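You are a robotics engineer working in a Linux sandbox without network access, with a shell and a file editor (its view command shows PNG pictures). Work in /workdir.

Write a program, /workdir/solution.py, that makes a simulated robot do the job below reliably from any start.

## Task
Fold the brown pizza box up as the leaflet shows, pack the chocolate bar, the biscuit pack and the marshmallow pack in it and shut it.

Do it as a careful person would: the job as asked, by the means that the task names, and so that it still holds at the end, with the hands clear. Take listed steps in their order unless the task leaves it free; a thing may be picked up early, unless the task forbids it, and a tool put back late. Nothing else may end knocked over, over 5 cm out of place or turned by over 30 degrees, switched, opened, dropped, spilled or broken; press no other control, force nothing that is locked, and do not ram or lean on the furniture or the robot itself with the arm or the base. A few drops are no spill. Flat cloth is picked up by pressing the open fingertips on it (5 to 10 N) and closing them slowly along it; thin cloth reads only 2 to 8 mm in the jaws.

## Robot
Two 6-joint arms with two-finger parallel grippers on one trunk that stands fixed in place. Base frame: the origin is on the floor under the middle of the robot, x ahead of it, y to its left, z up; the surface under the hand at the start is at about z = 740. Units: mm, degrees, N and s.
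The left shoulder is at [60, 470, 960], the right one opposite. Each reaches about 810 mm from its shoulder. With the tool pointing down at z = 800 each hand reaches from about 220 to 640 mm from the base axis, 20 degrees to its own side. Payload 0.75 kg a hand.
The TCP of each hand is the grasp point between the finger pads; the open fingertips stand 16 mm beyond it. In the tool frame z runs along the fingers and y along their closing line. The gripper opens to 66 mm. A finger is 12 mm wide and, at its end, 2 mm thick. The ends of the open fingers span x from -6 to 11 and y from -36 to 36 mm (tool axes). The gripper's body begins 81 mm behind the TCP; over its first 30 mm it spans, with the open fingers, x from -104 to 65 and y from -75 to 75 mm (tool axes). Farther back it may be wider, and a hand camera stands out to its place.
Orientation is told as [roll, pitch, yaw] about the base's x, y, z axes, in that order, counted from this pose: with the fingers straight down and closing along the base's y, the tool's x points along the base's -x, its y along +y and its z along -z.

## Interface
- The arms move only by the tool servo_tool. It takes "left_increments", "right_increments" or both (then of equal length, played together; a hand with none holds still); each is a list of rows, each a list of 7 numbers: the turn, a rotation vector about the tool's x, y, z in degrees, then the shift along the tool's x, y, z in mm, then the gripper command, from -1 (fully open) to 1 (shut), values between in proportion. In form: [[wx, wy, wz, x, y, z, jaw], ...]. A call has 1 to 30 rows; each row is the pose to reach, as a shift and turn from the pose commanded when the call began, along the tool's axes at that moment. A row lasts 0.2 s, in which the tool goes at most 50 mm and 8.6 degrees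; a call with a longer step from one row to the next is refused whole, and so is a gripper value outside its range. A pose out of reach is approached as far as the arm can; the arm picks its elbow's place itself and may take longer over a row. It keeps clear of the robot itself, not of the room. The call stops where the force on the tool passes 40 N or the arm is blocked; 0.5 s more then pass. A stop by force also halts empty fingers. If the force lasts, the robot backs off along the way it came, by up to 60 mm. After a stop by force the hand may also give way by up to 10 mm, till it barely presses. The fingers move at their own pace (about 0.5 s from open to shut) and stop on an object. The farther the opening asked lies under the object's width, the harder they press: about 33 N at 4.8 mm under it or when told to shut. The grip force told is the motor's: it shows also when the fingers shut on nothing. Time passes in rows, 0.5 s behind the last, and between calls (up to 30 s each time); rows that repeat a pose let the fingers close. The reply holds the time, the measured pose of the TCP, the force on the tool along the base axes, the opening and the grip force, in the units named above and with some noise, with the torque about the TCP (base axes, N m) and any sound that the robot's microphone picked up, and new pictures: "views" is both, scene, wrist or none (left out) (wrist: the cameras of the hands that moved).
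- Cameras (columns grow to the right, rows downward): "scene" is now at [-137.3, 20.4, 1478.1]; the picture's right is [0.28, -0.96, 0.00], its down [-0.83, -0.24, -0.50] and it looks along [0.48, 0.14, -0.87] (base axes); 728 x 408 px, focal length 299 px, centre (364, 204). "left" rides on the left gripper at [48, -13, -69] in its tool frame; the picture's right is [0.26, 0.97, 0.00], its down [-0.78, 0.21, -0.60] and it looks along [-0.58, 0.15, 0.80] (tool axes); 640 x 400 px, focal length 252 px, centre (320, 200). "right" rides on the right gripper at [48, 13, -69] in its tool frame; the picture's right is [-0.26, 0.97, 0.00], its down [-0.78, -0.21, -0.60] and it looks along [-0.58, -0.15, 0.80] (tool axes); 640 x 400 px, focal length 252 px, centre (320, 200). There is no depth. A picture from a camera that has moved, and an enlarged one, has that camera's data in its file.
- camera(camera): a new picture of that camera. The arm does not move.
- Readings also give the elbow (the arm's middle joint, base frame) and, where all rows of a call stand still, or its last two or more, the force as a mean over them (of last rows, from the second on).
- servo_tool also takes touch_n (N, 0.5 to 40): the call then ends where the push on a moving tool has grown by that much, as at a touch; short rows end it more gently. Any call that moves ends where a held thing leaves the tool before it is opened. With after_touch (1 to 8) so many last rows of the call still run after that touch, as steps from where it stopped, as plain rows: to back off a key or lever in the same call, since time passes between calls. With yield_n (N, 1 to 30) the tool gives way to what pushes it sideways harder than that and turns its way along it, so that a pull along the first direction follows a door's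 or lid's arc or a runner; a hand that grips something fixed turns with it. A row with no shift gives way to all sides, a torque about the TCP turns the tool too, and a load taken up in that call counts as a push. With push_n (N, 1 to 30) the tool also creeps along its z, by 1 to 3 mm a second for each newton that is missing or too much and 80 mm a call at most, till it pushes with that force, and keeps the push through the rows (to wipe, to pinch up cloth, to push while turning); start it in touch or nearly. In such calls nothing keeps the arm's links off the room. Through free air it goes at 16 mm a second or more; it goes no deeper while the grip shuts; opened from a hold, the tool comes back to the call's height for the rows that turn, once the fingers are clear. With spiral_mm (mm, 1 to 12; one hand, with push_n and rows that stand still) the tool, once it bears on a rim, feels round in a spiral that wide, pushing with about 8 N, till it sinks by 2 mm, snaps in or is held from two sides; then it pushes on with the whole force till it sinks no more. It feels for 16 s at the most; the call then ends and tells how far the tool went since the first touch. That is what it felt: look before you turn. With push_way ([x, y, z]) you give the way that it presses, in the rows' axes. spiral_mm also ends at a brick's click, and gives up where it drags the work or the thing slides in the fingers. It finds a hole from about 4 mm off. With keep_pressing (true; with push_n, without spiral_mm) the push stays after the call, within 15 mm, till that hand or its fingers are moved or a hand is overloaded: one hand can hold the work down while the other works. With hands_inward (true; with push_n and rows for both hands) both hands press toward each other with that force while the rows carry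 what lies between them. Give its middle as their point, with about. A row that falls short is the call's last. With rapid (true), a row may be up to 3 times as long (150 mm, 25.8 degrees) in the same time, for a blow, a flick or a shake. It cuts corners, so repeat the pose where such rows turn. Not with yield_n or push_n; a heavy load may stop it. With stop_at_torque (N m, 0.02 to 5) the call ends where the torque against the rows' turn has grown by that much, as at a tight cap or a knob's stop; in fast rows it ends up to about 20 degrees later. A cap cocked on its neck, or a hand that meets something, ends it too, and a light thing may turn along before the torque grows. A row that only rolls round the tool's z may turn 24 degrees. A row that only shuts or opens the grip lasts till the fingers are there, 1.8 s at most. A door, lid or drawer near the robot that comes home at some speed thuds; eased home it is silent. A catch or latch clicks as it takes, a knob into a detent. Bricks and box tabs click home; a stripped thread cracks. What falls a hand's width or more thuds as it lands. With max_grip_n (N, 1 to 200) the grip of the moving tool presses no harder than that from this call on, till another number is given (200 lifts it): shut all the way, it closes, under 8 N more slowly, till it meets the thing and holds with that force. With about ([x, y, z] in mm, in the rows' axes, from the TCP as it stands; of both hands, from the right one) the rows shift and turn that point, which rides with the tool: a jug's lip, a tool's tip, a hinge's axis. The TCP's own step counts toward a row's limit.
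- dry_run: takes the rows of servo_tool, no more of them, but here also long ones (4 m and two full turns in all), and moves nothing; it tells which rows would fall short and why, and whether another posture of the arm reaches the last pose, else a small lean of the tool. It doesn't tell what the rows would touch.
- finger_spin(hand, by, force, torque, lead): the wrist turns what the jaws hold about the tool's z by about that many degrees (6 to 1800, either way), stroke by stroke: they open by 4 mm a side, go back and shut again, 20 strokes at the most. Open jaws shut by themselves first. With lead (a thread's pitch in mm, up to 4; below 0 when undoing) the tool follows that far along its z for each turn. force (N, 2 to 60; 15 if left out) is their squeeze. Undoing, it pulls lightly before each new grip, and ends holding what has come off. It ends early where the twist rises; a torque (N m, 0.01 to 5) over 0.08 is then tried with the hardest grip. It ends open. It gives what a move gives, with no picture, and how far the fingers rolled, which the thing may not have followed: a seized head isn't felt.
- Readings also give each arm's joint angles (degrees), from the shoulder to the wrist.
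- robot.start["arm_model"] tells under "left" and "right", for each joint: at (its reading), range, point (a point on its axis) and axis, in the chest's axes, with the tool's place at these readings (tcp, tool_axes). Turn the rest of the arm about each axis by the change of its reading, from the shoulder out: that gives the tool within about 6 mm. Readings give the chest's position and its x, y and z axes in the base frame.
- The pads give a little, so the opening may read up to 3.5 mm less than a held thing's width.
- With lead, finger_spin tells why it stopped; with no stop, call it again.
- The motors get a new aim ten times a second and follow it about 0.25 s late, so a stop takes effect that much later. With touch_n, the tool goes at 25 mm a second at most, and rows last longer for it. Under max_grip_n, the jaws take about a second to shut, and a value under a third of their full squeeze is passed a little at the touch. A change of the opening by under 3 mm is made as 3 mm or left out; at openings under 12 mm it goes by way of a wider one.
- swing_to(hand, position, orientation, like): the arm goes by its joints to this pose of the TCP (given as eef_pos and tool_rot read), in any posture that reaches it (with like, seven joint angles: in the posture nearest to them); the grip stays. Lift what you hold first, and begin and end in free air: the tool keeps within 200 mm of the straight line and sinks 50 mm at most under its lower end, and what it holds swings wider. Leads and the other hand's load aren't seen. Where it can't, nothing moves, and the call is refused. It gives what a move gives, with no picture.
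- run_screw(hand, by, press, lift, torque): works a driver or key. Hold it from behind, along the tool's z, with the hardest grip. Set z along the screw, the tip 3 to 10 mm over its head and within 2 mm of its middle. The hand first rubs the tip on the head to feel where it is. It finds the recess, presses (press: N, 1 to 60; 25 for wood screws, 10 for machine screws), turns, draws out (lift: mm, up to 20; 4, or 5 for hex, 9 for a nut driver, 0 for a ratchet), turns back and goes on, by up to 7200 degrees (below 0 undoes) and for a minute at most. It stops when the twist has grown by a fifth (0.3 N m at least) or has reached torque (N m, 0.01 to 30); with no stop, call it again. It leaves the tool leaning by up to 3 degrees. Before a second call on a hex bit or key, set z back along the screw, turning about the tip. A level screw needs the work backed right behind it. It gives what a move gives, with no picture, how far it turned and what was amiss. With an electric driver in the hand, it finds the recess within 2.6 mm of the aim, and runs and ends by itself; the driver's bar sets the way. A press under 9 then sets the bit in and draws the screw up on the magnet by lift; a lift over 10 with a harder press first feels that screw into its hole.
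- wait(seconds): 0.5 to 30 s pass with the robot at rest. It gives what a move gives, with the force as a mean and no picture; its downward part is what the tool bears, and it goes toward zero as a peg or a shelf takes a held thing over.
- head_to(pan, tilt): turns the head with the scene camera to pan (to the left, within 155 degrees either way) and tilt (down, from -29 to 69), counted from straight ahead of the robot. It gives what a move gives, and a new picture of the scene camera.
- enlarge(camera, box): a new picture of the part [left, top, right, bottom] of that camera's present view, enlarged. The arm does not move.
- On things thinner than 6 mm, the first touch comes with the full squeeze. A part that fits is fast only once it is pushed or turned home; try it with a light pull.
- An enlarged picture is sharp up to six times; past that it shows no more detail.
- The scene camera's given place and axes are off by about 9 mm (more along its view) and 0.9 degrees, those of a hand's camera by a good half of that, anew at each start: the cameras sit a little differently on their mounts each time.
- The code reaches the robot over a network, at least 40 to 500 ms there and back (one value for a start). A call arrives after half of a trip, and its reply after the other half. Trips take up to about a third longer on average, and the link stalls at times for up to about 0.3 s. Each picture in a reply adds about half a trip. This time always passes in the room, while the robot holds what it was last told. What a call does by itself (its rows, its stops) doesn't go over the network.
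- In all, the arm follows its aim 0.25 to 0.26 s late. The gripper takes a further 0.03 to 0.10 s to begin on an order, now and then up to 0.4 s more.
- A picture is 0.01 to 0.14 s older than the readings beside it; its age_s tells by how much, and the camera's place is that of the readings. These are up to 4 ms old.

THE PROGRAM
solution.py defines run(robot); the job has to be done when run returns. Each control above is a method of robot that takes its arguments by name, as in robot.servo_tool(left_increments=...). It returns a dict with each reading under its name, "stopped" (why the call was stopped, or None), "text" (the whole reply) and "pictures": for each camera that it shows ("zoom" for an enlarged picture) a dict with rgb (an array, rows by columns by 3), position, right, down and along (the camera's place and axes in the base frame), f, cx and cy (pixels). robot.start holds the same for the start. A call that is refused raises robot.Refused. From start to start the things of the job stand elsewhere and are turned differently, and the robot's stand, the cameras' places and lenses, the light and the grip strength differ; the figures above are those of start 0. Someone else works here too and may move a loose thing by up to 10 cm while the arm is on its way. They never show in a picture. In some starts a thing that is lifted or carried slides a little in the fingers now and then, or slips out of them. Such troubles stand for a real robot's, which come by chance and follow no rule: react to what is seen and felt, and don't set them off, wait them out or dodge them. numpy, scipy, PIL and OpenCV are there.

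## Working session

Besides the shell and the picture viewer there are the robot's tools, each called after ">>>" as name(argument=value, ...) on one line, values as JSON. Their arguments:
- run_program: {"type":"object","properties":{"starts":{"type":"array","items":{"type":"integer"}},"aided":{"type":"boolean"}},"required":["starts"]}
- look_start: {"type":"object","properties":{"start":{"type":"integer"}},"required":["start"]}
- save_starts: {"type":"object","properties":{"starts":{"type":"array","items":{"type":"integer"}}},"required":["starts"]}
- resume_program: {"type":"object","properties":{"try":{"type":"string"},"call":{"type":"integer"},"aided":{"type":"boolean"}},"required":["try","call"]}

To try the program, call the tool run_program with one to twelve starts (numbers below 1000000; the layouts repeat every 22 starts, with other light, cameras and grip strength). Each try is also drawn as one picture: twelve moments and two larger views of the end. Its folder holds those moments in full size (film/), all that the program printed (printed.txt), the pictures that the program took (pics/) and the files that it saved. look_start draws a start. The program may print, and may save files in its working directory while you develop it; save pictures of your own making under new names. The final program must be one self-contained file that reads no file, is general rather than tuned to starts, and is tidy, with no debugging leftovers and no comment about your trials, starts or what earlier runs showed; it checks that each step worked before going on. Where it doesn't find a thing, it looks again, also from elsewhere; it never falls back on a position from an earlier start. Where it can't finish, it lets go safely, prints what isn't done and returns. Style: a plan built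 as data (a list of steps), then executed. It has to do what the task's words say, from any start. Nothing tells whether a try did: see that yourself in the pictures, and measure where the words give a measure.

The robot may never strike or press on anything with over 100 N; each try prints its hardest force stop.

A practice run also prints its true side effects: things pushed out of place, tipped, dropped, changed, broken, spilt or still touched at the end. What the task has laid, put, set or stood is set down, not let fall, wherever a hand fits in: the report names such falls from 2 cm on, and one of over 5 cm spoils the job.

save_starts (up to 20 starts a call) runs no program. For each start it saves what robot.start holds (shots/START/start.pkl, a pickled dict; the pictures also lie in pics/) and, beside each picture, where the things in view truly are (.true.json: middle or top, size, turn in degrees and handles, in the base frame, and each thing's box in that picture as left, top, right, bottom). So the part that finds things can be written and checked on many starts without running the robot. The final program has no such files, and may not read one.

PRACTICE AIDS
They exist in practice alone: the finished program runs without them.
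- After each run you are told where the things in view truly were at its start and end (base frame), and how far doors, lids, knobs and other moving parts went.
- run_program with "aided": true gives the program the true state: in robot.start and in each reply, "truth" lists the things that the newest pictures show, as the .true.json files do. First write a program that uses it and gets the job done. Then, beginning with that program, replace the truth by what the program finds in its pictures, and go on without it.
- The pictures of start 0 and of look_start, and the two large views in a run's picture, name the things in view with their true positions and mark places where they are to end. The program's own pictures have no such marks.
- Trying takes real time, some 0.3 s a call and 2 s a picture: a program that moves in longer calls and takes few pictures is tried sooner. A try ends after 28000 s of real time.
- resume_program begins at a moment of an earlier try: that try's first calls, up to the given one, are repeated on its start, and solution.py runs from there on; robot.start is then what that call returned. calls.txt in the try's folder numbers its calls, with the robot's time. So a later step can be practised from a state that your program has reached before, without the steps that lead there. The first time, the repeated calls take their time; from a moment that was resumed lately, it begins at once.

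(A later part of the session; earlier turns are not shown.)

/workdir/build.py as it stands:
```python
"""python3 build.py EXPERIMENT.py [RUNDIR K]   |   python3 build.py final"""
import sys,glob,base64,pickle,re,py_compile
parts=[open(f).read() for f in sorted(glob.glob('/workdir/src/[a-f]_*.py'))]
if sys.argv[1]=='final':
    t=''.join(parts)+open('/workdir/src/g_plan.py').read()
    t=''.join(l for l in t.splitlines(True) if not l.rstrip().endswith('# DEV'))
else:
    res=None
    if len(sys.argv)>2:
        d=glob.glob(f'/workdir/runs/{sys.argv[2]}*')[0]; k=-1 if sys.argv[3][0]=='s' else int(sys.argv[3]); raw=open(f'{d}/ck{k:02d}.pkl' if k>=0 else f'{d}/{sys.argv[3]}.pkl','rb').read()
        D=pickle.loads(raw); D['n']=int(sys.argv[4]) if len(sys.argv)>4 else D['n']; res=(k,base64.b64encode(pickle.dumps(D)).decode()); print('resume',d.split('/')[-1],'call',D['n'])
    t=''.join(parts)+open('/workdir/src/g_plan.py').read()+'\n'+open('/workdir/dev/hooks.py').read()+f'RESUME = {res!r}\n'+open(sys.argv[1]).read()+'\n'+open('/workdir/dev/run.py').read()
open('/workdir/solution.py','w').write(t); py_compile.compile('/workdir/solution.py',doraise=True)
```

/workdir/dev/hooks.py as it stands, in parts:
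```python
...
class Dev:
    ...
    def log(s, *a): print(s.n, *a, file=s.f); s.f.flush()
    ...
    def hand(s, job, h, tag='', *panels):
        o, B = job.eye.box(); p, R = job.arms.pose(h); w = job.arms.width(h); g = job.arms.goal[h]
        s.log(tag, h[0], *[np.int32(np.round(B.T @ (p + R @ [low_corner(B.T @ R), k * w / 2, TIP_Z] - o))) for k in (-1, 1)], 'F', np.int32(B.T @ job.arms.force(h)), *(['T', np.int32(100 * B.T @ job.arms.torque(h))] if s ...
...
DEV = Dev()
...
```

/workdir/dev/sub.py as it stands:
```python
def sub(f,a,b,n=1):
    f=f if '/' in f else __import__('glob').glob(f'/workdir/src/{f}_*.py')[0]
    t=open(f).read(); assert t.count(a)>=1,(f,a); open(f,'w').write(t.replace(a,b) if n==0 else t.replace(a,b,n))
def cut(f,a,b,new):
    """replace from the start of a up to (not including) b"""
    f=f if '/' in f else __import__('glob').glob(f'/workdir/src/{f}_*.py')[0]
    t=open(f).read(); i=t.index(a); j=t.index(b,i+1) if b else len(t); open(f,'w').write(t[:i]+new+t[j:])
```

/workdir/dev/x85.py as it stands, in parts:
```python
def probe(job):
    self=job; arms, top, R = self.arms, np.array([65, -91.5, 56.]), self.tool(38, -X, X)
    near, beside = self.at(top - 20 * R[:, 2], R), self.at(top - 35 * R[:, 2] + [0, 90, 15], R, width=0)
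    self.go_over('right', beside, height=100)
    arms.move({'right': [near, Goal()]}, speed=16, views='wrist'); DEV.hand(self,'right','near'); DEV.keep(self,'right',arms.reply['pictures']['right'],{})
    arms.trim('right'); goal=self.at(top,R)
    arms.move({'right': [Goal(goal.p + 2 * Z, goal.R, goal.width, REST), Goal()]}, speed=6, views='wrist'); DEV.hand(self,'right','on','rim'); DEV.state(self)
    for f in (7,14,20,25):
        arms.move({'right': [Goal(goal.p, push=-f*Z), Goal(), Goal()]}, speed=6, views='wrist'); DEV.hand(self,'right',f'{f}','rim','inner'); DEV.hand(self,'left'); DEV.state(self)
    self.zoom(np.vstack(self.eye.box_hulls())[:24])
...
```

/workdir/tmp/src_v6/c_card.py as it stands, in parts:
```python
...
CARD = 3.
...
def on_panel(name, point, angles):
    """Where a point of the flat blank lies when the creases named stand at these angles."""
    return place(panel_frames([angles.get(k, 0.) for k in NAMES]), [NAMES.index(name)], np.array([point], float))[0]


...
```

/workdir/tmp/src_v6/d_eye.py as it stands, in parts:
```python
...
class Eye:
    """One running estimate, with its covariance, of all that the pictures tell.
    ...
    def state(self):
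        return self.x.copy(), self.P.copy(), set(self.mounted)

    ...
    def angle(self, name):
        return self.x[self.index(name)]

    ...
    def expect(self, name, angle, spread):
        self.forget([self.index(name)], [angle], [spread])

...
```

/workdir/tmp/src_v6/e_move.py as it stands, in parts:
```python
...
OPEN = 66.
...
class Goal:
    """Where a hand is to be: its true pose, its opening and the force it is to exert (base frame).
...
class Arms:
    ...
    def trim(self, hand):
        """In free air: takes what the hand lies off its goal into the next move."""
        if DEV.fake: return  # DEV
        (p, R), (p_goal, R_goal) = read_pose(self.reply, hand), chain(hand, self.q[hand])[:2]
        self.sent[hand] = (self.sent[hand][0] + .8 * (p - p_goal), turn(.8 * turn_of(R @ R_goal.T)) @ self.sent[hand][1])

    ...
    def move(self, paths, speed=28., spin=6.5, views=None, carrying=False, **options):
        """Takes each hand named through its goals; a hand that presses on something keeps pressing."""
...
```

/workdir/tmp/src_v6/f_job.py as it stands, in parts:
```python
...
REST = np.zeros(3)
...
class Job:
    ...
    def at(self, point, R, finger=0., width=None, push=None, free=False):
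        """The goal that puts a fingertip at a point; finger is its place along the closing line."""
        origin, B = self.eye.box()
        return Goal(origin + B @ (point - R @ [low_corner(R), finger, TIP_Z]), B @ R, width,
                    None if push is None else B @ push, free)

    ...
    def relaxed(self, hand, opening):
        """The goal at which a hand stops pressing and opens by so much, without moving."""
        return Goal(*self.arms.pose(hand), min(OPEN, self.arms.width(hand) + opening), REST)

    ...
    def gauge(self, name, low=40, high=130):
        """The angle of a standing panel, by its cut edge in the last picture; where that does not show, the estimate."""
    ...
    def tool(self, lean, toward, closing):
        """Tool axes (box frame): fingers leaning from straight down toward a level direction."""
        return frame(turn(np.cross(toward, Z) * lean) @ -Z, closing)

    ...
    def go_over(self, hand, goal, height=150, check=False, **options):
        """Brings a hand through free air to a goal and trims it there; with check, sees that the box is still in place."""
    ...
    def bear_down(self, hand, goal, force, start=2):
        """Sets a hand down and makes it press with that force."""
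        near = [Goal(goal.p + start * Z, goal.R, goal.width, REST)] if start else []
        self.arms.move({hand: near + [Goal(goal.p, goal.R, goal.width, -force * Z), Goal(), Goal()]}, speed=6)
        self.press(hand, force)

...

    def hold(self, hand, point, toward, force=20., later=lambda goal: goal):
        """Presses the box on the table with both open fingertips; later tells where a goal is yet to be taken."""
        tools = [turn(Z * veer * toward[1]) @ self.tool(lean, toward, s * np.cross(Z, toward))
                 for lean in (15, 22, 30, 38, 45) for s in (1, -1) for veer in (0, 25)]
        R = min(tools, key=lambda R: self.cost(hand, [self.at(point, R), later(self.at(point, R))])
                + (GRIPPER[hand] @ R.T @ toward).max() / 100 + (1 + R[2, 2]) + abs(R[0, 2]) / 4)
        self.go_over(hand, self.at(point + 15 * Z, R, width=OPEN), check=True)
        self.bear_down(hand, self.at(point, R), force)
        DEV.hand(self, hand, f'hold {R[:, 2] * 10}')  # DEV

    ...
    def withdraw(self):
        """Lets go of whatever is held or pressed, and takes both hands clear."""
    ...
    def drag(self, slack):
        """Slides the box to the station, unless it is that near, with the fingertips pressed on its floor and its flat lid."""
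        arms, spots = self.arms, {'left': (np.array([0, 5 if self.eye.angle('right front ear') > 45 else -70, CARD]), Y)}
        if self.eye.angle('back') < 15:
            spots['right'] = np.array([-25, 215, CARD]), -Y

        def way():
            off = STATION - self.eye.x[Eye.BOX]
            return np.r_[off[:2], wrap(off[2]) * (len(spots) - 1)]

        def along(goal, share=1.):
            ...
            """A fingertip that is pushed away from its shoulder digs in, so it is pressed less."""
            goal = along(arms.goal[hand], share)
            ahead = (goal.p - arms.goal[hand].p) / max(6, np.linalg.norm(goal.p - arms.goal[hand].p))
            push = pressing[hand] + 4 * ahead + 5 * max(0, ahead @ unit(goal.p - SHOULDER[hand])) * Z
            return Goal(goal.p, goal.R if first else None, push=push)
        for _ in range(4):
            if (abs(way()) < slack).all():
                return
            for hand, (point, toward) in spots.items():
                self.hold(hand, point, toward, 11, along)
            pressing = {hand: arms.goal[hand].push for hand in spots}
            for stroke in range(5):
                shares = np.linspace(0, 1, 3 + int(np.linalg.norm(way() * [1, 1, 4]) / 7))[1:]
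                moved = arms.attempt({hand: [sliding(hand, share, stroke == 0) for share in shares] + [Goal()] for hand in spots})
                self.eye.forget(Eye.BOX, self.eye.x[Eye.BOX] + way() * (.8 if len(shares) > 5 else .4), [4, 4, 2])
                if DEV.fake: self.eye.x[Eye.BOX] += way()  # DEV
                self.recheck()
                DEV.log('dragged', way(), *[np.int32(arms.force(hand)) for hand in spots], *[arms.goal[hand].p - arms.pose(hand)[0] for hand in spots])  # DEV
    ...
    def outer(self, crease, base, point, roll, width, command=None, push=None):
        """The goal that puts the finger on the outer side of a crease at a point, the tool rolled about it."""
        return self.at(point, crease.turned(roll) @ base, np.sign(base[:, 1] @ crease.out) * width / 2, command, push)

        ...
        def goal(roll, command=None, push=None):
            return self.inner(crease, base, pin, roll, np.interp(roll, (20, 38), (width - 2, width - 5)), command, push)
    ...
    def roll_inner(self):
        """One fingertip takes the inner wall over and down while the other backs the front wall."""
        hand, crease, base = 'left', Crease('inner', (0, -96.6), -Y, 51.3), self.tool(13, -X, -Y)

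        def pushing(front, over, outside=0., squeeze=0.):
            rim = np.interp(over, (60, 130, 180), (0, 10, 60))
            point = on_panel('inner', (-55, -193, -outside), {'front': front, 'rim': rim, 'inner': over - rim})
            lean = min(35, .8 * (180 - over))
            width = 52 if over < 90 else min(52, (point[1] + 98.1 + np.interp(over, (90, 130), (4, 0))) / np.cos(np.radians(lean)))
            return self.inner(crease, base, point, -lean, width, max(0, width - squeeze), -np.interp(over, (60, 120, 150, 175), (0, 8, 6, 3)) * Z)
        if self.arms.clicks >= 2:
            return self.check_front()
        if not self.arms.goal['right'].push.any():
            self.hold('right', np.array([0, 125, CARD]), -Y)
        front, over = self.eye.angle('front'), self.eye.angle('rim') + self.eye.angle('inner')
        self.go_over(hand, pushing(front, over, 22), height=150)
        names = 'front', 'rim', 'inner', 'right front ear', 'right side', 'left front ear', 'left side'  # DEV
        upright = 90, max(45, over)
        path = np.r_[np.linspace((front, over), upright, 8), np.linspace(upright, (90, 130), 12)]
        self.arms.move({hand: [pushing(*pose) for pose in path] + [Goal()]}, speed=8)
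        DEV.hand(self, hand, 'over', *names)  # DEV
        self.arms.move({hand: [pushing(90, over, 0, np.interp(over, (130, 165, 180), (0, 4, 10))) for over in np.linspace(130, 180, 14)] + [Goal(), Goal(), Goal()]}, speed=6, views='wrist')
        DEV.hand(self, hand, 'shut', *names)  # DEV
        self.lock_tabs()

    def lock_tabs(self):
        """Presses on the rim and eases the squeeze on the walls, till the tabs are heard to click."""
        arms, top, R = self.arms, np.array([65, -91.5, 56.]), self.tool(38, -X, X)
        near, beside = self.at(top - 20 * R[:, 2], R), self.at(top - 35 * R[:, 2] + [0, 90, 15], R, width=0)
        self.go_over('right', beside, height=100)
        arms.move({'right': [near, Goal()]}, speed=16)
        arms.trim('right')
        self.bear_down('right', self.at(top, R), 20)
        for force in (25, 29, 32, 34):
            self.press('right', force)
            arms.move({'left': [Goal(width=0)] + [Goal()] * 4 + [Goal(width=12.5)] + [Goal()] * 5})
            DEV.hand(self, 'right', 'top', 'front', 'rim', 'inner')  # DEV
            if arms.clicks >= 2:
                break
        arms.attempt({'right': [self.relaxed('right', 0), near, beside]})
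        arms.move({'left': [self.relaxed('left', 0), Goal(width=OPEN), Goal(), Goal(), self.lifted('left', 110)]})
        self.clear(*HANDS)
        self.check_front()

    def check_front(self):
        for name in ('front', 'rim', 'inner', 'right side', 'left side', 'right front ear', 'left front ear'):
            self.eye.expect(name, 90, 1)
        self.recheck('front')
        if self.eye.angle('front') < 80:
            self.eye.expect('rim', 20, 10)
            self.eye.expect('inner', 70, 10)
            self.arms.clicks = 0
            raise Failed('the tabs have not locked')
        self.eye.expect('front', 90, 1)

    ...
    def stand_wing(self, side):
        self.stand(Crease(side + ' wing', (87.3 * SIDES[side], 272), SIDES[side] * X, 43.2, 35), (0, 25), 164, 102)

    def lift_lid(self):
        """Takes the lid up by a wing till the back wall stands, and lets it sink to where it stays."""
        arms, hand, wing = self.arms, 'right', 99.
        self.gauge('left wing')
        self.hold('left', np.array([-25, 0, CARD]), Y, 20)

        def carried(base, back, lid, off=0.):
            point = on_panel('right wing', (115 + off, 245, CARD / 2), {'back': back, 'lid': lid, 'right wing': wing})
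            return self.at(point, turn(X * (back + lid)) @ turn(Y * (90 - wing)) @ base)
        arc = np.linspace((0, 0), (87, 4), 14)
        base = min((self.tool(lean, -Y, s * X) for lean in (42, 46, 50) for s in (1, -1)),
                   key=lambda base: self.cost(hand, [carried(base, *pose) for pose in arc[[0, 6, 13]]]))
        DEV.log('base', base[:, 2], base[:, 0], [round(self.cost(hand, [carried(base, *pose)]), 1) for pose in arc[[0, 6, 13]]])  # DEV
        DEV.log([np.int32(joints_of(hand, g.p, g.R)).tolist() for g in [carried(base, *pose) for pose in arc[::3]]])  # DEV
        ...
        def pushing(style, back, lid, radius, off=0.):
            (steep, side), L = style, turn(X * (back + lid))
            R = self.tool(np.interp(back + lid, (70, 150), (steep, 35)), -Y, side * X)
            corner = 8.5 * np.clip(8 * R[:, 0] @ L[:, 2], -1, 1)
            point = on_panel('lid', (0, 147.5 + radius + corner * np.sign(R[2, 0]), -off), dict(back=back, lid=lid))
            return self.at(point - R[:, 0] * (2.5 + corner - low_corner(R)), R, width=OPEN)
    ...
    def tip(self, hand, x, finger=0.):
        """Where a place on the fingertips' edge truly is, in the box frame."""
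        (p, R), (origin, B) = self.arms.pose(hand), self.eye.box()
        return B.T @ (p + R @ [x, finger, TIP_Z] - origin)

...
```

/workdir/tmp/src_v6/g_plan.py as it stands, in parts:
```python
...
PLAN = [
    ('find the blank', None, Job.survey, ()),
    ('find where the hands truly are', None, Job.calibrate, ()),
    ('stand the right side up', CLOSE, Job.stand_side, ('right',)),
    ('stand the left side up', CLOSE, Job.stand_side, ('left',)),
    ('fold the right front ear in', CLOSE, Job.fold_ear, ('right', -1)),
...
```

>>> resume_program(try="084_start35", call=343, aided=true)

```text
start 35: the program ran to its end; ended at 809 s after 10 calls; force stops 1, the hardest at 40 N; side effects: treat box front is still touched; treat box inner is still touched; treat box right side is still touched; picture: runs/085_start35/film.png
truly, at the start (base frame, mm): brown pizza box middle [470.0, -28.0, 741.0], turned -162.0 degrees; chocolate bar middle [381.0, 236.0, 748.0], turned -177.0 degrees; brown pizza box inside top [471.0, -30.0, 743.0], turned -162.0 degrees; biscuit pack middle [485.0, 260.0, 751.0], turned -92.0 degrees; marshmallow pack middle [606.0, 256.0, 751.0], turned -36.0 degrees; brown pizza box right side middle [359.0, -64.0, 741.0], turned to 0.0 degrees (shut 90.0, open 0.0); brown pizza box right front ear middle [321.0, 53.0, 741.0], turned to -0.0 degrees (shut 90.0, open 0.0); brown pizza box right back ear middle [396.0, -180.0, 741.0], turned to 0.0 degrees (shut 90.0, open 0.0); brown pizza box front wall middle [433.0, 88.0, 741.0], turned to -0.0 degrees (shut 90.0, open 0.0); brown pizza box wall top middle [424.0, 116.0, 741.0], turned to 0.0 degrees (shut 90.0, open 0.0); brown pizza box back wall middle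 [508.0, -144.0, 741.0], turned to -0.0 degrees (shut 90.0, open 0.0); brown pizza box inner wall middle [415.0, 143.0, 741.0], turned to 0.0 degrees (shut 90.0, open 0.0); brown pizza box left side middle [582.0, 8.0, 741.0], turned to 0.0 degrees (shut 90.0, open 0.0); brown pizza box left front ear middle [544.0, 125.0, 741.0], turned to -0.0 degrees (shut 90.0, open 0.0); brown pizza box right lid wing middle [443.0, -292.0, 741.0], turned to 0.0 degrees (shut 90.0, open 0.0); brown pizza box left back ear middle [619.0, -108.0, 741.0], turned to 0.0 degrees (shut 90.0, open 0.0)
truly, at the end (base frame, mm): brown pizza box middle [426.0, -43.0, 742.0], turned 179.0 degrees; chocolate bar middle [381.0, 236.0, 748.0], turned -177.0 degrees; brown pizza box inside top [426.0, -45.0, 743.0], turned 179.0 degrees; biscuit pack middle [485.0, 260.0, 751.0], turned -92.0 degrees; marshmallow pack middle [606.0, 256.0, 751.0], turned -36.0 degrees; brown pizza box inner wall middle [427.0, 47.0, 771.0], turned to 119.9 degrees (shut 90.0, open 0.0); brown pizza box front wall middle [427.0, 53.0, 767.0], turned to 90.5 degrees (shut 90.0, open 0.0); brown pizza box wall top middle [427.0, 50.0, 794.0], turned to 59.5 degrees (shut 90.0, open 0.0); brown pizza box right side middle [334.0, -42.0, 767.0], turned to 90.2 degrees (shut 90.0, open 0.0); brown pizza box left side middle [517.0, -45.0, 767.0], turned to 90.2 degrees (shut 90.0, open 0.0); brown pizza box left back ear middle [487.0, -140.0, 767.0], turned to 85.4 degrees (shut 90.0, open 0.0); brown pizza box back wall middle [424.0, -165.0, 742.0], turned to 0.0 degrees (shut 90.0, open 0.0); brown pizza box right lid wing middle [315.0, -284.0, 742.0], turned to 0.1 degrees (shut 90.0, open 0.0); box leaflet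 middle [816.0, -19.0, 873.0], turned -96.0 degrees; brown pizza box lid middle [422.0, -282.0, 742.0], turned to -0.0 degrees (shut 90.0, open 0.0); brown pizza box left lid wing middle [529.0, -288.0, 742.0], turned to 0.1 degrees (shut 90.0, open 0.0)
truly, parts that move: brown pizza box right side turns from 90 (shut) to 0 (open) degrees: 0 at the start, 0 to 160.2 on the way, 90.2 at the end; brown pizza box right front ear turns from 90 (shut) to 0 (open) degrees: -0 at the start, -70.9 to 148.4 on the way, 90 at the end; brown pizza box right back ear turns from 90 (shut) to 0 (open) degrees: 0 at the start, -71.3 to 153.5 on the way, 85.5 at the end; brown pizza box front wall turns from 90 (shut) to 0 (open) degrees: -0 at the start, -0.1 to 90.6 on the way, 90.5 at the end; brown pizza box wall top turns from 90 (shut) to 0 (open) degrees: 0 at the start, -1.8 to 59.5 on the way, 59.5 at the end; brown pizza box back wall turns from 90 (shut) to 0 (open) degrees: -0 at the start, -2.3 to 0.5 on the way, 0 at the end; brown pizza box inner wall turns from 90 (shut) to 0 (open) degrees: 0 at the start, 0 to 121.6 on the way, 119.9 at the end; brown pizza box left side turns from 90 (shut) to 0 (open) degrees: 0 at the start, 0 to 159.8 on the way, 90.2 at the end
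```

```bash
cd /workdir; ./L 085_start35 0 999 200; ls runs/085_start35/pics
```

```text
344 == 0 probe t 787.2
347 near r [77 -93 73] [77 -93 73] F [1 8 1] w 0.0 g 25.8
348 on r [65 -92 60] [65 -92 60] F [2 6 2] w 0.0 g 26.1 rim 59.3
348 box [420.5 -49.8 180. ] 0.93 [426.0, -43.0, 742.0] 179.0 0 front 50~8/90 rim 0~8/59 inner 32~8/120 rfe 86~2/90 rbe 84~2/86 ls 93~0/90 lfe 87~1/90 lbe 85~1/85
349 7 r [65 -92 59] [65 -92 59] F [0 3 6] w 0.0 g 26.2 rim 59.4 inner 120.0
349 l [-54 -91 19] [-54 -99 19] F [0 -2 0] w 8.1 g 27.0
349 box [420.5 -49.8 180. ] 0.93 [426.0, -43.0, 742.0] 179.0 0 front 50~8/90 rim 0~8/59 inner 32~8/120 rfe 86~2/90 rbe 84~2/86 ls 93~0/90 lfe 87~1/90 lbe 85~1/85
350 14 r [65 -92 59] [65 -92 59] F [-2 -5 9] w 0.0 g 25.5 rim 59.5 inner 120.0
350 l [-54 -91 19] [-54 -99 19] F [1 -2 1] w 8.1 g 27.6
350 box [420.5 -49.8 180. ] 0.93 [426.0, -43.0, 742.0] 179.0 0 front 50~8/90 rim 0~8/60 inner 32~8/120 rfe 86~2/90 rbe 84~2/86 ls 93~0/90 lfe 87~1/90 lbe 85~1/85
351 20 r [69 -87 47] [69 -87 47] F [-2 -7 8] w 0.0 g 26.0 rim 59.5 inner 119.9
351 l [-54 -91 18] [-54 -99 19] F [1 -2 2] w 8.1 g 27.8
351 box [420.5 -49.8 180. ] 0.93 [426.0, -43.0, 742.0] 179.0 0 front 50~8/90 rim 0~8/60 inner 32~8/120 rfe 86~2/90 rbe 84~2/86 ls 93~0/90 lfe 87~1/90 lbe 85~1/85
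352 25 r [69 -86 47] [69 -86 47] F [-1 1 10] w 0.0 g 25.3 rim 59.5 inner 119.9
352 l [-54 -91 18] [-54 -99 19] F [2 -2 1] w 8.1 g 28.1
352 box [420.5 -49.8 180. ] 0.93 [426.0, -43.0, 742.0] 179.0 0 front 50~8/90 rim 0~8/60 inner 32~8/120 rfe 86~2/90 rbe 84~2/86 ls 93~0/90 lfe 87~1/90 lbe 85~1/85
353 ck0 box [420.5 -49.8 180. ] 0.93 [426.0, -43.0, 742.0] 179.0 0 front 50~8/90 rim 0~8/60 inner 32~8/120 rfe 86~2/90 rbe 84~2/86 ls 93~0/90 lfe 87~1/90 lbe 85~1/85
353 END t 807.9
391_left.json
391_left.png
391_right.json
391_right.png
392_scene.json
392_scene.png
395_left.json
395_left.png
395_right.json
395_right.png
396_left.json
396_left.png
396_right.json
396_right.png
397_left.json
397_left.png
397_right.json
397_right.png
398_left.json
398_left.png
398_right.json
398_right.png
399_left.json
399_left.png
399_right.json
399_right.png
400_left.json
400_left.png
400_right.json
400_right.png
401_zoom.json
401_zoom.png
```

```bash
cd /workdir && python3 - <<'E'
import cv2,numpy as np
ims=[cv2.imread(f'runs/085_start35/pics/{k}.png') for k in ('396_right','399_right')]
ims=[cv2.resize(np.uint8(255*(i[140:400,140:520]/255.)**.6),None,fx=1.8,fy=1.8) for i in ims]
cv2.imwrite('tmp/a.png',np.hstack(ims))
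E
```

```text
(no output)
```

View /workdir/tmp/a.png

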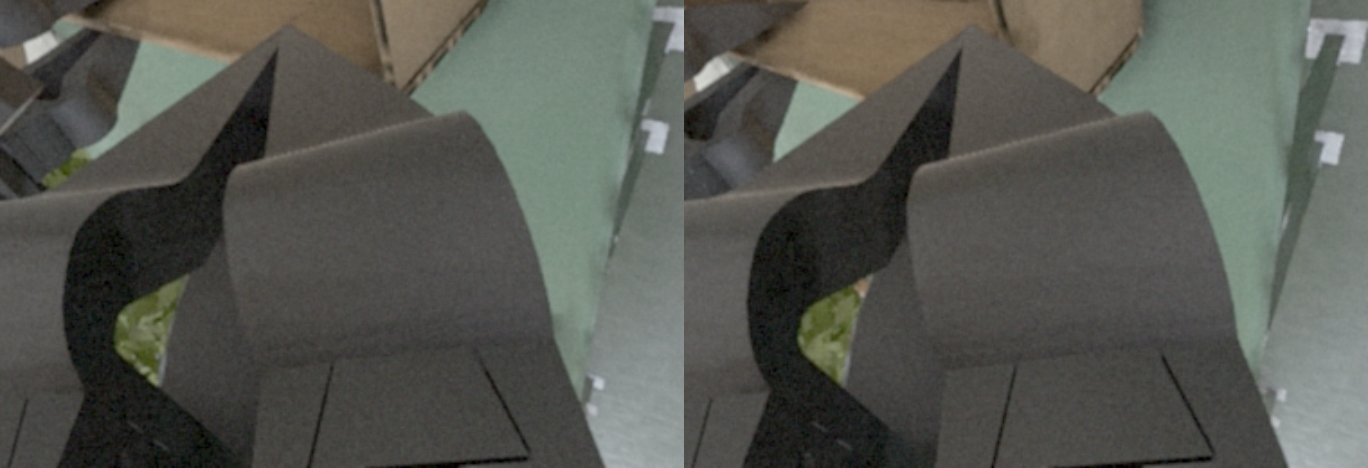

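```bash
cd /workdir && cat > tmp/e.py <<'E'
import sys; sys.path.insert(0,'dev')
from sub import *
cut('f','''        if self.arms.clicks >= 2:
            return self.check_front()''','''        DEV.hand(self, hand, 'over', *names)''','''
        def backing(front, outside=0.):
            return self.outer(crease, base, on_panel('front', (-55, -116, -outside), {'front': front}), -45, OPEN, OPEN, REST)
        if self.arms.clicks >= 2:
            return self.check_front()
        if not self.arms.goal['right'].push.any():
            self.hold('right', np.array([0, 125, CARD]), -Y)
        front, over = self.eye.angle('front'), self.eye.angle('rim') + self.eye.angle('inner')
        names = 'front', 'rim', 'inner', 'right front ear', 'right side', 'left front ear', 'left side'  # DEV
        if over < 70:
            upright = 90, max(45, over)
            start, path = pushing(front, over, 22), [pushing(*pose) for pose in np.r_[
                np.linspace((front, over), upright, 8), np.linspace(upright, (90, 130), 12)]]
        else:                                           # it has been rolled over before: the outer finger leads
            first = backing(front, 10)
            start = Goal(first.p - 45 * first.R[:, 2], first.R, OPEN)
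            path = [first] + [backing(angle) for angle in np.linspace(front, 88, 8)] + [Goal(), pushing(90, 130)]
        self.go_over(hand, start, height=150)
        self.arms.move({hand: path + [Goal()]}, speed=8)
''')
cut('f','''        arms, top, R = self.arms, np.array([65, -91.5, 56.])''','''        for force in (25, 29, 32, 34):''','''        arms, R = self.arms, self.tool(38, -X, X)
        beside = self.at(np.array([86., 0, 98]), R, width=0)
        self.go_over('right', beside, height=100)
        top = np.array([65, self.tip('left', 2.5)[1], 56])
        for _ in range(3):
            near = self.at(top - 20 * R[:, 2], R)
            arms.move({'right': [near, Goal()]}, speed=16)
            arms.trim('right')
            self.bear_down('right', self.at(top, R), 20)
            miss = self.tip('right', 2.5) - top
            DEV.log('miss', top, miss)  # DEV
            if miss[2] > -7:
                break
            arms.move({'right': [self.relaxed('right', 0), self.at(top + miss * [1, 1, 0] + 16 * Z, R)]}, speed=10)
            top[1] -= 4 * np.sign(miss[1])              # it has slid off the rim on that side
''')
sub('f','''            if arms.clicks >= 2:
                break
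        arms.attempt''','''            if arms.clicks >= 2:
                arms.move({'right': [Goal()] * 28})     # the creases settle
                break
        arms.attempt''')
sub('f','''            self.eye.expect('rim', 20, 10)
            self.eye.expect('inner', 70, 10)
''','''            self.eye.expect('rim', 33, 5)
            self.eye.expect('inner', 72, 8)
''')
# drag beside standing wings
sub('f',"def hold(self, hand, point, toward, force=20., later=lambda goal: goal):","def hold(self, hand, point, toward, force=20., later=lambda goal: goal, width=OPEN):")
sub('f',"self.at(point + 15 * Z, R, width=OPEN), check=True)","self.at(point + 15 * Z, R, width=width), check=True)")
cut('f','''        arms, spots = self.arms, {'left': (np.array([0, 5 if''','''        def way():''','''        arms, spots = self.arms, {'left': (np.array([0, 5 if self.eye.angle('right front ear') > 45 else -70, CARD]), Y, OPEN)}
        if self.eye.angle('back') < 15:
            winged = self.eye.angle('left wing') > 45
            spots['right'] = np.array([0 if winged else -25, 215, CARD]), -Y, 24 if winged else OPEN

''')
sub('f','''            for hand, (point, toward) in spots.items():
                self.hold(hand, point, toward, 11, along)''','''            for hand, (point, toward, width) in spots.items():
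                self.hold(hand, point, toward, 11, along, width)''')
sub('f','''        self.gauge('left wing')
        self.hold('left', np.array([-25, 0, CARD]), Y, 20)
''','''        if self.eye.angle('back') < 15 and self.gauge('left wing') < 88:
            self.stand_wing('left')
        self.hold('left', np.array([-25, 0, CARD]), Y, 20)
''')
E
python3 tmp/e.py; cat > dev/x86.py <<'E'
def abandon(job):
    job.withdraw()
    try: job.check_front()
    except Failed as e: DEV.log(e)
    DEV.state(job)
def nudge(job):
    job.eye.x[Eye.BOX[2]]+=0
PLAN[:] = [('abandon', None, abandon, ())] + PLAN[9:]
E
python3 build.py dev/x86.py 084_start35 s343; ./L 084_start56 0 999 230 | grep -B7 TROUBLE | grep -v exc | cut -c1-200 | head -40;  ./L 084_start62 0 999 230 | grep -B9 TROUBLE | cut -c1-200
```

```text
resume 084_start35 call 343
154 stage r [-87 62 1] [-130 63 16] F [-12 -7 15] w 45.1 g 3.1 ls 49.6
155 stage r [-87 66 3] [-127 67 33] F [-5 -2 11] w 49.9 g 5.3 ls 50.4
156 rolled r [-82 56 27] [-148 57 27] F [5 2 1] w 66.0 g 0.1 ls 32.6
157 pried box [395.6 -49.7 178.2] 0.72 [402.0, -49.0, 742.0] 178.0 0 rfe -41~0/-39 rbe -41~1/-40 ls 33~2/33
158 pinched r [-90 57 39] [-92 57 39] F [-7 -4 -3] w 1.9 g 33.4 ls 88.2
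161 bent 130 r [-63 62 27] [-64 62 28] F [-1 -1 1] w 1.9 g 33.4 ls 127.5
162 TEXT ['right hand out of reach, approached as far as the arm can: row 8 (row 8: joint 4 at its end (1 is at the shoulder); short by 6.0 mm and 1.0 degrees)']
162 TROUBLE perform stand_side stand bend move Stopped: a move ended early: right hand out of reach, approached as far as the arm can: row 8 (row 8: joint 4 at its end (1 is at the shoulder); short by
--
442 stage r [128 275 18] [86 275 2] F [9 4 30] w 45.0 g 13.6 rw 25.8
443 stage r [121 274 28] [91 274 3] F [10 3 15] w 39.8 g 11.5 rw 41.4
444 rolled r [142 272 29] [77 272 29] F [-4 -1 -2] w 65.5 g 0.0 rw 17.1
445 pried box [415.6 -43. 181. ] 0.63 [422.0, -41.0, 741.0] 181.0 0 rim 90~1/85 inner 90~1/94 back 2~1/0 flap 55~1/52 rbe 83~2/84 rw 12~1/17 lbe 85~1/85 lw 103~1/93
446 pinched r [99 274 30] [96 274 30] F [9 5 1] w 3.0 g 33.1 rw 42.3
447 STOP stopped in row 8 (right hand): the held thing left the tool; the commanded pose is now the measured one
450 bent 130 r [73 273 22] [73 273 22] F [-1 0 0] w 0.0 g 25.7 rw 19.8
450 TROUBLE perform stand_wing stand bend Failed: the right wing has slipped from the fingers
--
522 ck13 box [420.9 -39.7 182.5] 0.82 [427.0, -37.0, 741.0] 183.0 0 rim 90~1/85 inner 90~1/95 back 24~1/25 lid -2~1/-3 flap 55~0/52 rbe 83~2/84 rw 95~1/95 lbe 86~1/86 lw 94~1/93
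522 == 14 pack the chocolate bar t 1268.5
522 inside chocolate bar [-28.4 -122.6] 0.0
523 pack chocolate bar [305.4 280.6 112.6] 0.72 [311. 282. -68.]
523 grasp (35, 0, -1) 1.0
524 near [305.5 279. 112.2] 0.83 [311. 282. -68.]
525 near [353.9 267.9 137.1] -1.0 [393. 325. -66.]
525 TROUBLE perform pack pick_up close_look Failed: the chocolate bar is no longer where it was
412 stage r [129 274 10] [82 274 2] F [8 2 30] w 47.5 g 11.2 rw 14.5
413 stage r [127 274 15] [82 274 2] F [8 3 32] w 47.1 g 12.4 rw 21.3
414 stage r [126 274 19] [82 274 2] F [8 4 27] w 46.6 g 11.1 rw 27.0
415 stage r [119 274 28] [89 273 3] F [11 3 17] w 39.9 g 11.8 rw 42.3
416 rolled r [143 273 28] [78 273 28] F [-3 -2 -2] w 65.8 g 0.2 rw 17.7
417 pried box [419.7 -40.5 181.2] 0.67 [420.0, -43.0, 741.0] 181.0 0 rim 90~1/84 inner 90~1/95 back 2~1/0 flap 55~1/53 rbe 86~2/85 rw 12~1/18 lbe 87~1/86 lw 102~1/92
418 pinched r [98 274 31] [92 274 31] F [9 4 2] w 6.5 g 6.4 rw 61.5
421 STOP stopped in row 8 (right hand): the held thing left the tool; the commanded pose is now the measured one
423 bent 130 r [70 273 20] [70 273 20] F [4 1 1] w 0.0 g 24.1 rw 30.5
423 TROUBLE perform stand_wing stand bend Failed: the right wing has slipped from the fingers
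```

>>> resume_program(try="084_start35", call=343, aided=true)

```text
start 35: the program ran to its end; ended at 1016 s after 80 calls; force stops 0; side effects: none; picture: runs/086_start35/film.png
truly, at the start (base frame, mm): brown pizza box middle [470.0, -28.0, 741.0], turned -162.0 degrees; chocolate bar middle [381.0, 236.0, 748.0], turned -177.0 degrees; brown pizza box inside top [471.0, -30.0, 743.0], turned -162.0 degrees; biscuit pack middle [485.0, 260.0, 751.0], turned -92.0 degrees; marshmallow pack middle [606.0, 256.0, 751.0], turned -36.0 degrees; brown pizza box right side middle [359.0, -64.0, 741.0], turned to 0.0 degrees (shut 90.0, open 0.0); brown pizza box right front ear middle [321.0, 53.0, 741.0], turned to -0.0 degrees (shut 90.0, open 0.0); brown pizza box right back ear middle [396.0, -180.0, 741.0], turned to 0.0 degrees (shut 90.0, open 0.0); brown pizza box front wall middle [433.0, 88.0, 741.0], turned to -0.0 degrees (shut 90.0, open 0.0); brown pizza box wall top middle [424.0, 116.0, 741.0], turned to 0.0 degrees (shut 90.0, open 0.0); brown pizza box back wall middle [508.0, -144.0, 741.0], turned to -0.0 degrees (shut 90.0, open 0.0); brown pizza box inner wall middle [415.0, 143.0, 741.0], turned to 0.0 degrees (shut 90.0, open 0.0); brown pizza box left side middle [582.0, 8.0, 741.0], turned to 0.0 degrees (shut 90.0, open 0.0); brown pizza box left front ear middle [544.0, 125.0, 741.0], turned to -0.0 degrees (shut 90.0, open 0.0); brown pizza box right lid wing middle [443.0, -292.0, 741.0], turned to 0.0 degrees (shut 90.0, open 0.0); brown pizza box left back ear middle [619.0, -108.0, 741.0], turned to 0.0 degrees (shut 90.0, open 0.0)
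truly, at the end (base frame, mm): brown pizza box middle [412.0, -69.0, 742.0], turned 177.0 degrees; chocolate bar middle [381.0, 236.0, 748.0], turned -177.0 degrees; brown pizza box inside top [412.0, -71.0, 743.0], turned 177.0 degrees; biscuit pack middle [485.0, 260.0, 751.0], turned -92.0 degrees; marshmallow pack middle [606.0, 256.0, 751.0], turned -36.0 degrees; brown pizza box lid flap middle [391.0, -420.0, 742.0], turned to 0.3 degrees (shut 90.0, open 0.0); brown pizza box right lid wing middle [291.0, -305.0, 742.0], turned to 0.1 degrees (shut 90.0, open 0.0); brown pizza box lid middle [398.0, -308.0, 742.0], turned to -0.2 degrees (shut 90.0, open 0.0); brown pizza box right back ear middle [344.0, -161.0, 766.0], turned to 85.5 degrees (shut 90.0, open 0.0); brown pizza box left lid wing middle [505.0, -318.0, 742.0], turned to 0.1 degrees (shut 90.0, open 0.0); brown pizza box back wall middle [405.0, -191.0, 742.0], turned to 0.2 degrees (shut 90.0, open 0.0); brown pizza box left back ear middle [469.0, -168.0, 767.0], turned to 85.3 degrees (shut 90.0, open 0.0); brown pizza box wall top middle [420.0, 61.0, 784.0], turned to 25.3 degrees (shut 90.0, open 0.0); brown pizza box inner wall middle [418.0, 41.0, 801.0], turned to 72.2 degrees (shut 90.0, open 0.0); brown pizza box right front ear middle [356.0, 28.0, 766.0], turned to 88.5 degrees (shut 90.0, open 0.0); brown pizza box front wall middle [419.0, 44.0, 761.0], turned to 49.7 degrees (shut 90.0, open 0.0)
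truly, parts that move: brown pizza box right side turns from 90 (shut) to 0 (open) degrees: 0 at the start, 0 to 91.9 on the way, 91.9 at the end; brown pizza box right front ear turns from 90 (shut) to 0 (open) degrees: -0 at the start, -0 to 106.6 on the way, 88.5 at the end; brown pizza box right back ear turns from 90 (shut) to 0 (open) degrees: 0 at the start, 0 to 86.8 on the way, 85.5 at the end; brown pizza box front wall turns from 90 (shut) to 0 (open) degrees: -0 at the start, -0 to 90.6 on the way, 49.7 at the end; brown pizza box wall top turns from 90 (shut) to 0 (open) degrees: 0 at the start, 0 to 57.8 on the way, 25.3 at the end; brown pizza box back wall turns from 90 (shut) to 0 (open) degrees: -0 at the start, -2.1 to 5.6 on the way, 0.2 at the end; brown pizza box inner wall turns from 90 (shut) to 0 (open) degrees: 0 at the start, 0 to 121.6 on the way, 72.2 at the end; brown pizza box left side turns from 90 (shut) to 0 (open) degrees: 0 at the start, 0 to 91.9 on the way, 90.9 at the end
roll the inner wall over and lock its tabs: the tabs have not locked
roll the inner wall over and lock its tabs: the tabs have not locked
roll the inner wall over and lock its tabs: the tabs have not locked
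```

```bash
cd /workdir; ./L 086_start35 0 999 190 | grep -v exc | head -40
```

```text
344 == 0 abandon t 787.2
348 the tabs have not locked
348 box [411.8 -57. 179.9] 0.88 [414.0, -56.0, 742.0] 180.0 0 front 50~1/51 rim 33~5/28 inner 72~8/72 rbe 84~2/85 lbe 85~1/85
348 ck0 box [411.8 -57. 179.9] 0.88 [414.0, -56.0, 742.0] 180.0 0 front 50~1/51 rim 33~5/28 inner 72~8/72 rbe 84~2/85 lbe 85~1/85
348 == 1 roll the inner wall over and lock its tabs t 799.7
352 hold [0. -6.2 -7.9] r [34 128 1] [-32 127 1] F [-1 -1 18] w 65.8 g 0.1
354 over l [-63 -72 36] [-62 -108 10] F [-2 1 2] w 43.9 g 18.4 front 42.4 rim 12.4 inner 112.0 rfe 104.1 rs 90.2 lfe 90.0 ls 90.8
355 shut l [-60 -75 19] [-59 -119 18] F [4 -6 2] w 43.9 g 32.2 front 53.1 rim 21.6 inner 100.3 rfe 106.6 rs 90.2 lfe 90.0 ls 91.9
360 miss [65. -94.7 56. ] [3.9 -0.7 1.7]
362 top r [69 -95 57] [69 -95 57] F [0 -1 22] w 0.0 g 25.8 front 57.3 rim 23.3 inner 98.1
364 top r [70 -95 57] [70 -95 57] F [-2 -7 29] w 0.0 g 25.6 front 57.2 rim 23.4 inner 98.1
365 top r [70 -95 57] [70 -95 57] F [-1 -6 30] w 0.0 g 25.7 front 57.2 rim 23.4 inner 98.1
367 top r [71 -95 57] [71 -95 57] F [-1 -6 32] w 0.0 g 25.4 front 57.2 rim 23.4 inner 98.1
371 TROUBLE perform roll_inner lock_tabs check_front Failed: the tabs have not locked
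371 box [407.9 -59. 179. ] 0.76 [410.0, -58.0, 742.0] 179.0 0 front 49~1/51 rim 33~5/23 inner 72~8/72 rbe 84~2/86 lbe 85~1/85
378 hold [0. -6.2 -7.9] r [36 127 1] [-30 126 1] F [-4 -3 19] w 65.7 g 0.1
380 over l [-64 -71 38] [-63 -107 13] F [0 0 2] w 43.8 g 19.2 front 42.2 rim 10.9 inner 113.5 rfe 104.7 rs 91.0 lfe 90.0 ls 91.8
381 shut l [-62 -77 21] [-61 -121 22] F [4 -7 0] w 43.6 g 31.7 front 48.9 rim 23.2 inner 99.3 rfe 87.8 rs 91.0 lfe 90.0 ls 91.8
386 miss [65. -95.2 56. ] [6.8 -4.6 3.8]
388 top r [72 -100 59] [72 -100 59] F [-1 -6 24] w 0.0 g 22.5 front 58.1 rim 24.9 inner 94.6
390 top r [73 -99 58] [73 -99 58] F [-2 -7 27] w 0.0 g 23.1 front 57.4 rim 26.3 inner 94.6
392 top r [74 -99 58] [74 -99 58] F [0 -1 32] w 0.0 g 22.6 front 56.8 rim 26.9 inner 94.6
393 top r [74 -99 58] [74 -99 58] F [0 -2 33] w 0.0 g 22.7 front 56.5 rim 26.9 inner 94.6
397 TROUBLE perform roll_inner lock_tabs check_front Failed: the tabs have not locked
397 box [404.9 -61.6 177.3] 0.77 [407.0, -61.0, 742.0] 177.0 0 front 50~1/51 rim 33~5/25 inner 72~8/72 rbe 84~2/86 lbe 85~1/85
404 hold [0. -6.2 -7.9] r [33 127 1] [-32 126 1] F [0 -1 20] w 65.5 g 0.2
406 over l [-64 -72 39] [-63 -108 13] F [-1 -1 2] w 43.8 g 17.9 front 36.8 rim 12.5 inner 114.3 rfe 94.2 rs 90.4 lfe 90.0 ls 91.7
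407 shut l [-63 -79 23] [-63 -122 22] F [2 -6 0] w 42.5 g 32.7 front 44.5 rim 23.2 inner 99.5 rfe 87.6 rs 90.4 lfe 90.0 ls 91.0
411 miss [65. -93.7 56. ] [7.9 -4.9 2.3]
413 top r [73 -98 58] [73 -98 58] F [0 -6 23] w 0.0 g 25.6 front 49.8 rim 29.4 inner 92.8
415 top r [73 -98 58] [73 -98 58] F [0 -9 27] w 0.0 g 26.1 front 49.7 rim 29.5 inner 92.7
417 top r [73 -98 58] [73 -98 58] F [0 -5 32] w 0.0 g 25.5 front 49.7 rim 29.6 inner 92.7
418 top r [73 -98 58] [73 -98 58] F [0 -6 32] w 0.0 g 25.9 front 49.7 rim 29.6 inner 92.7
422 TROUBLE perform roll_inner lock_tabs check_front Failed: the tabs have not locked
422 box [409.8 -70. 176.6] 0.79 [412.0, -69.0, 742.0] 177.0 0 front 47~1/50 rim 33~5/25 inner 72~8/72 rbe 84~2/86 lbe 85~1/85
423 GAVE UP
423 END t 1015.6
```

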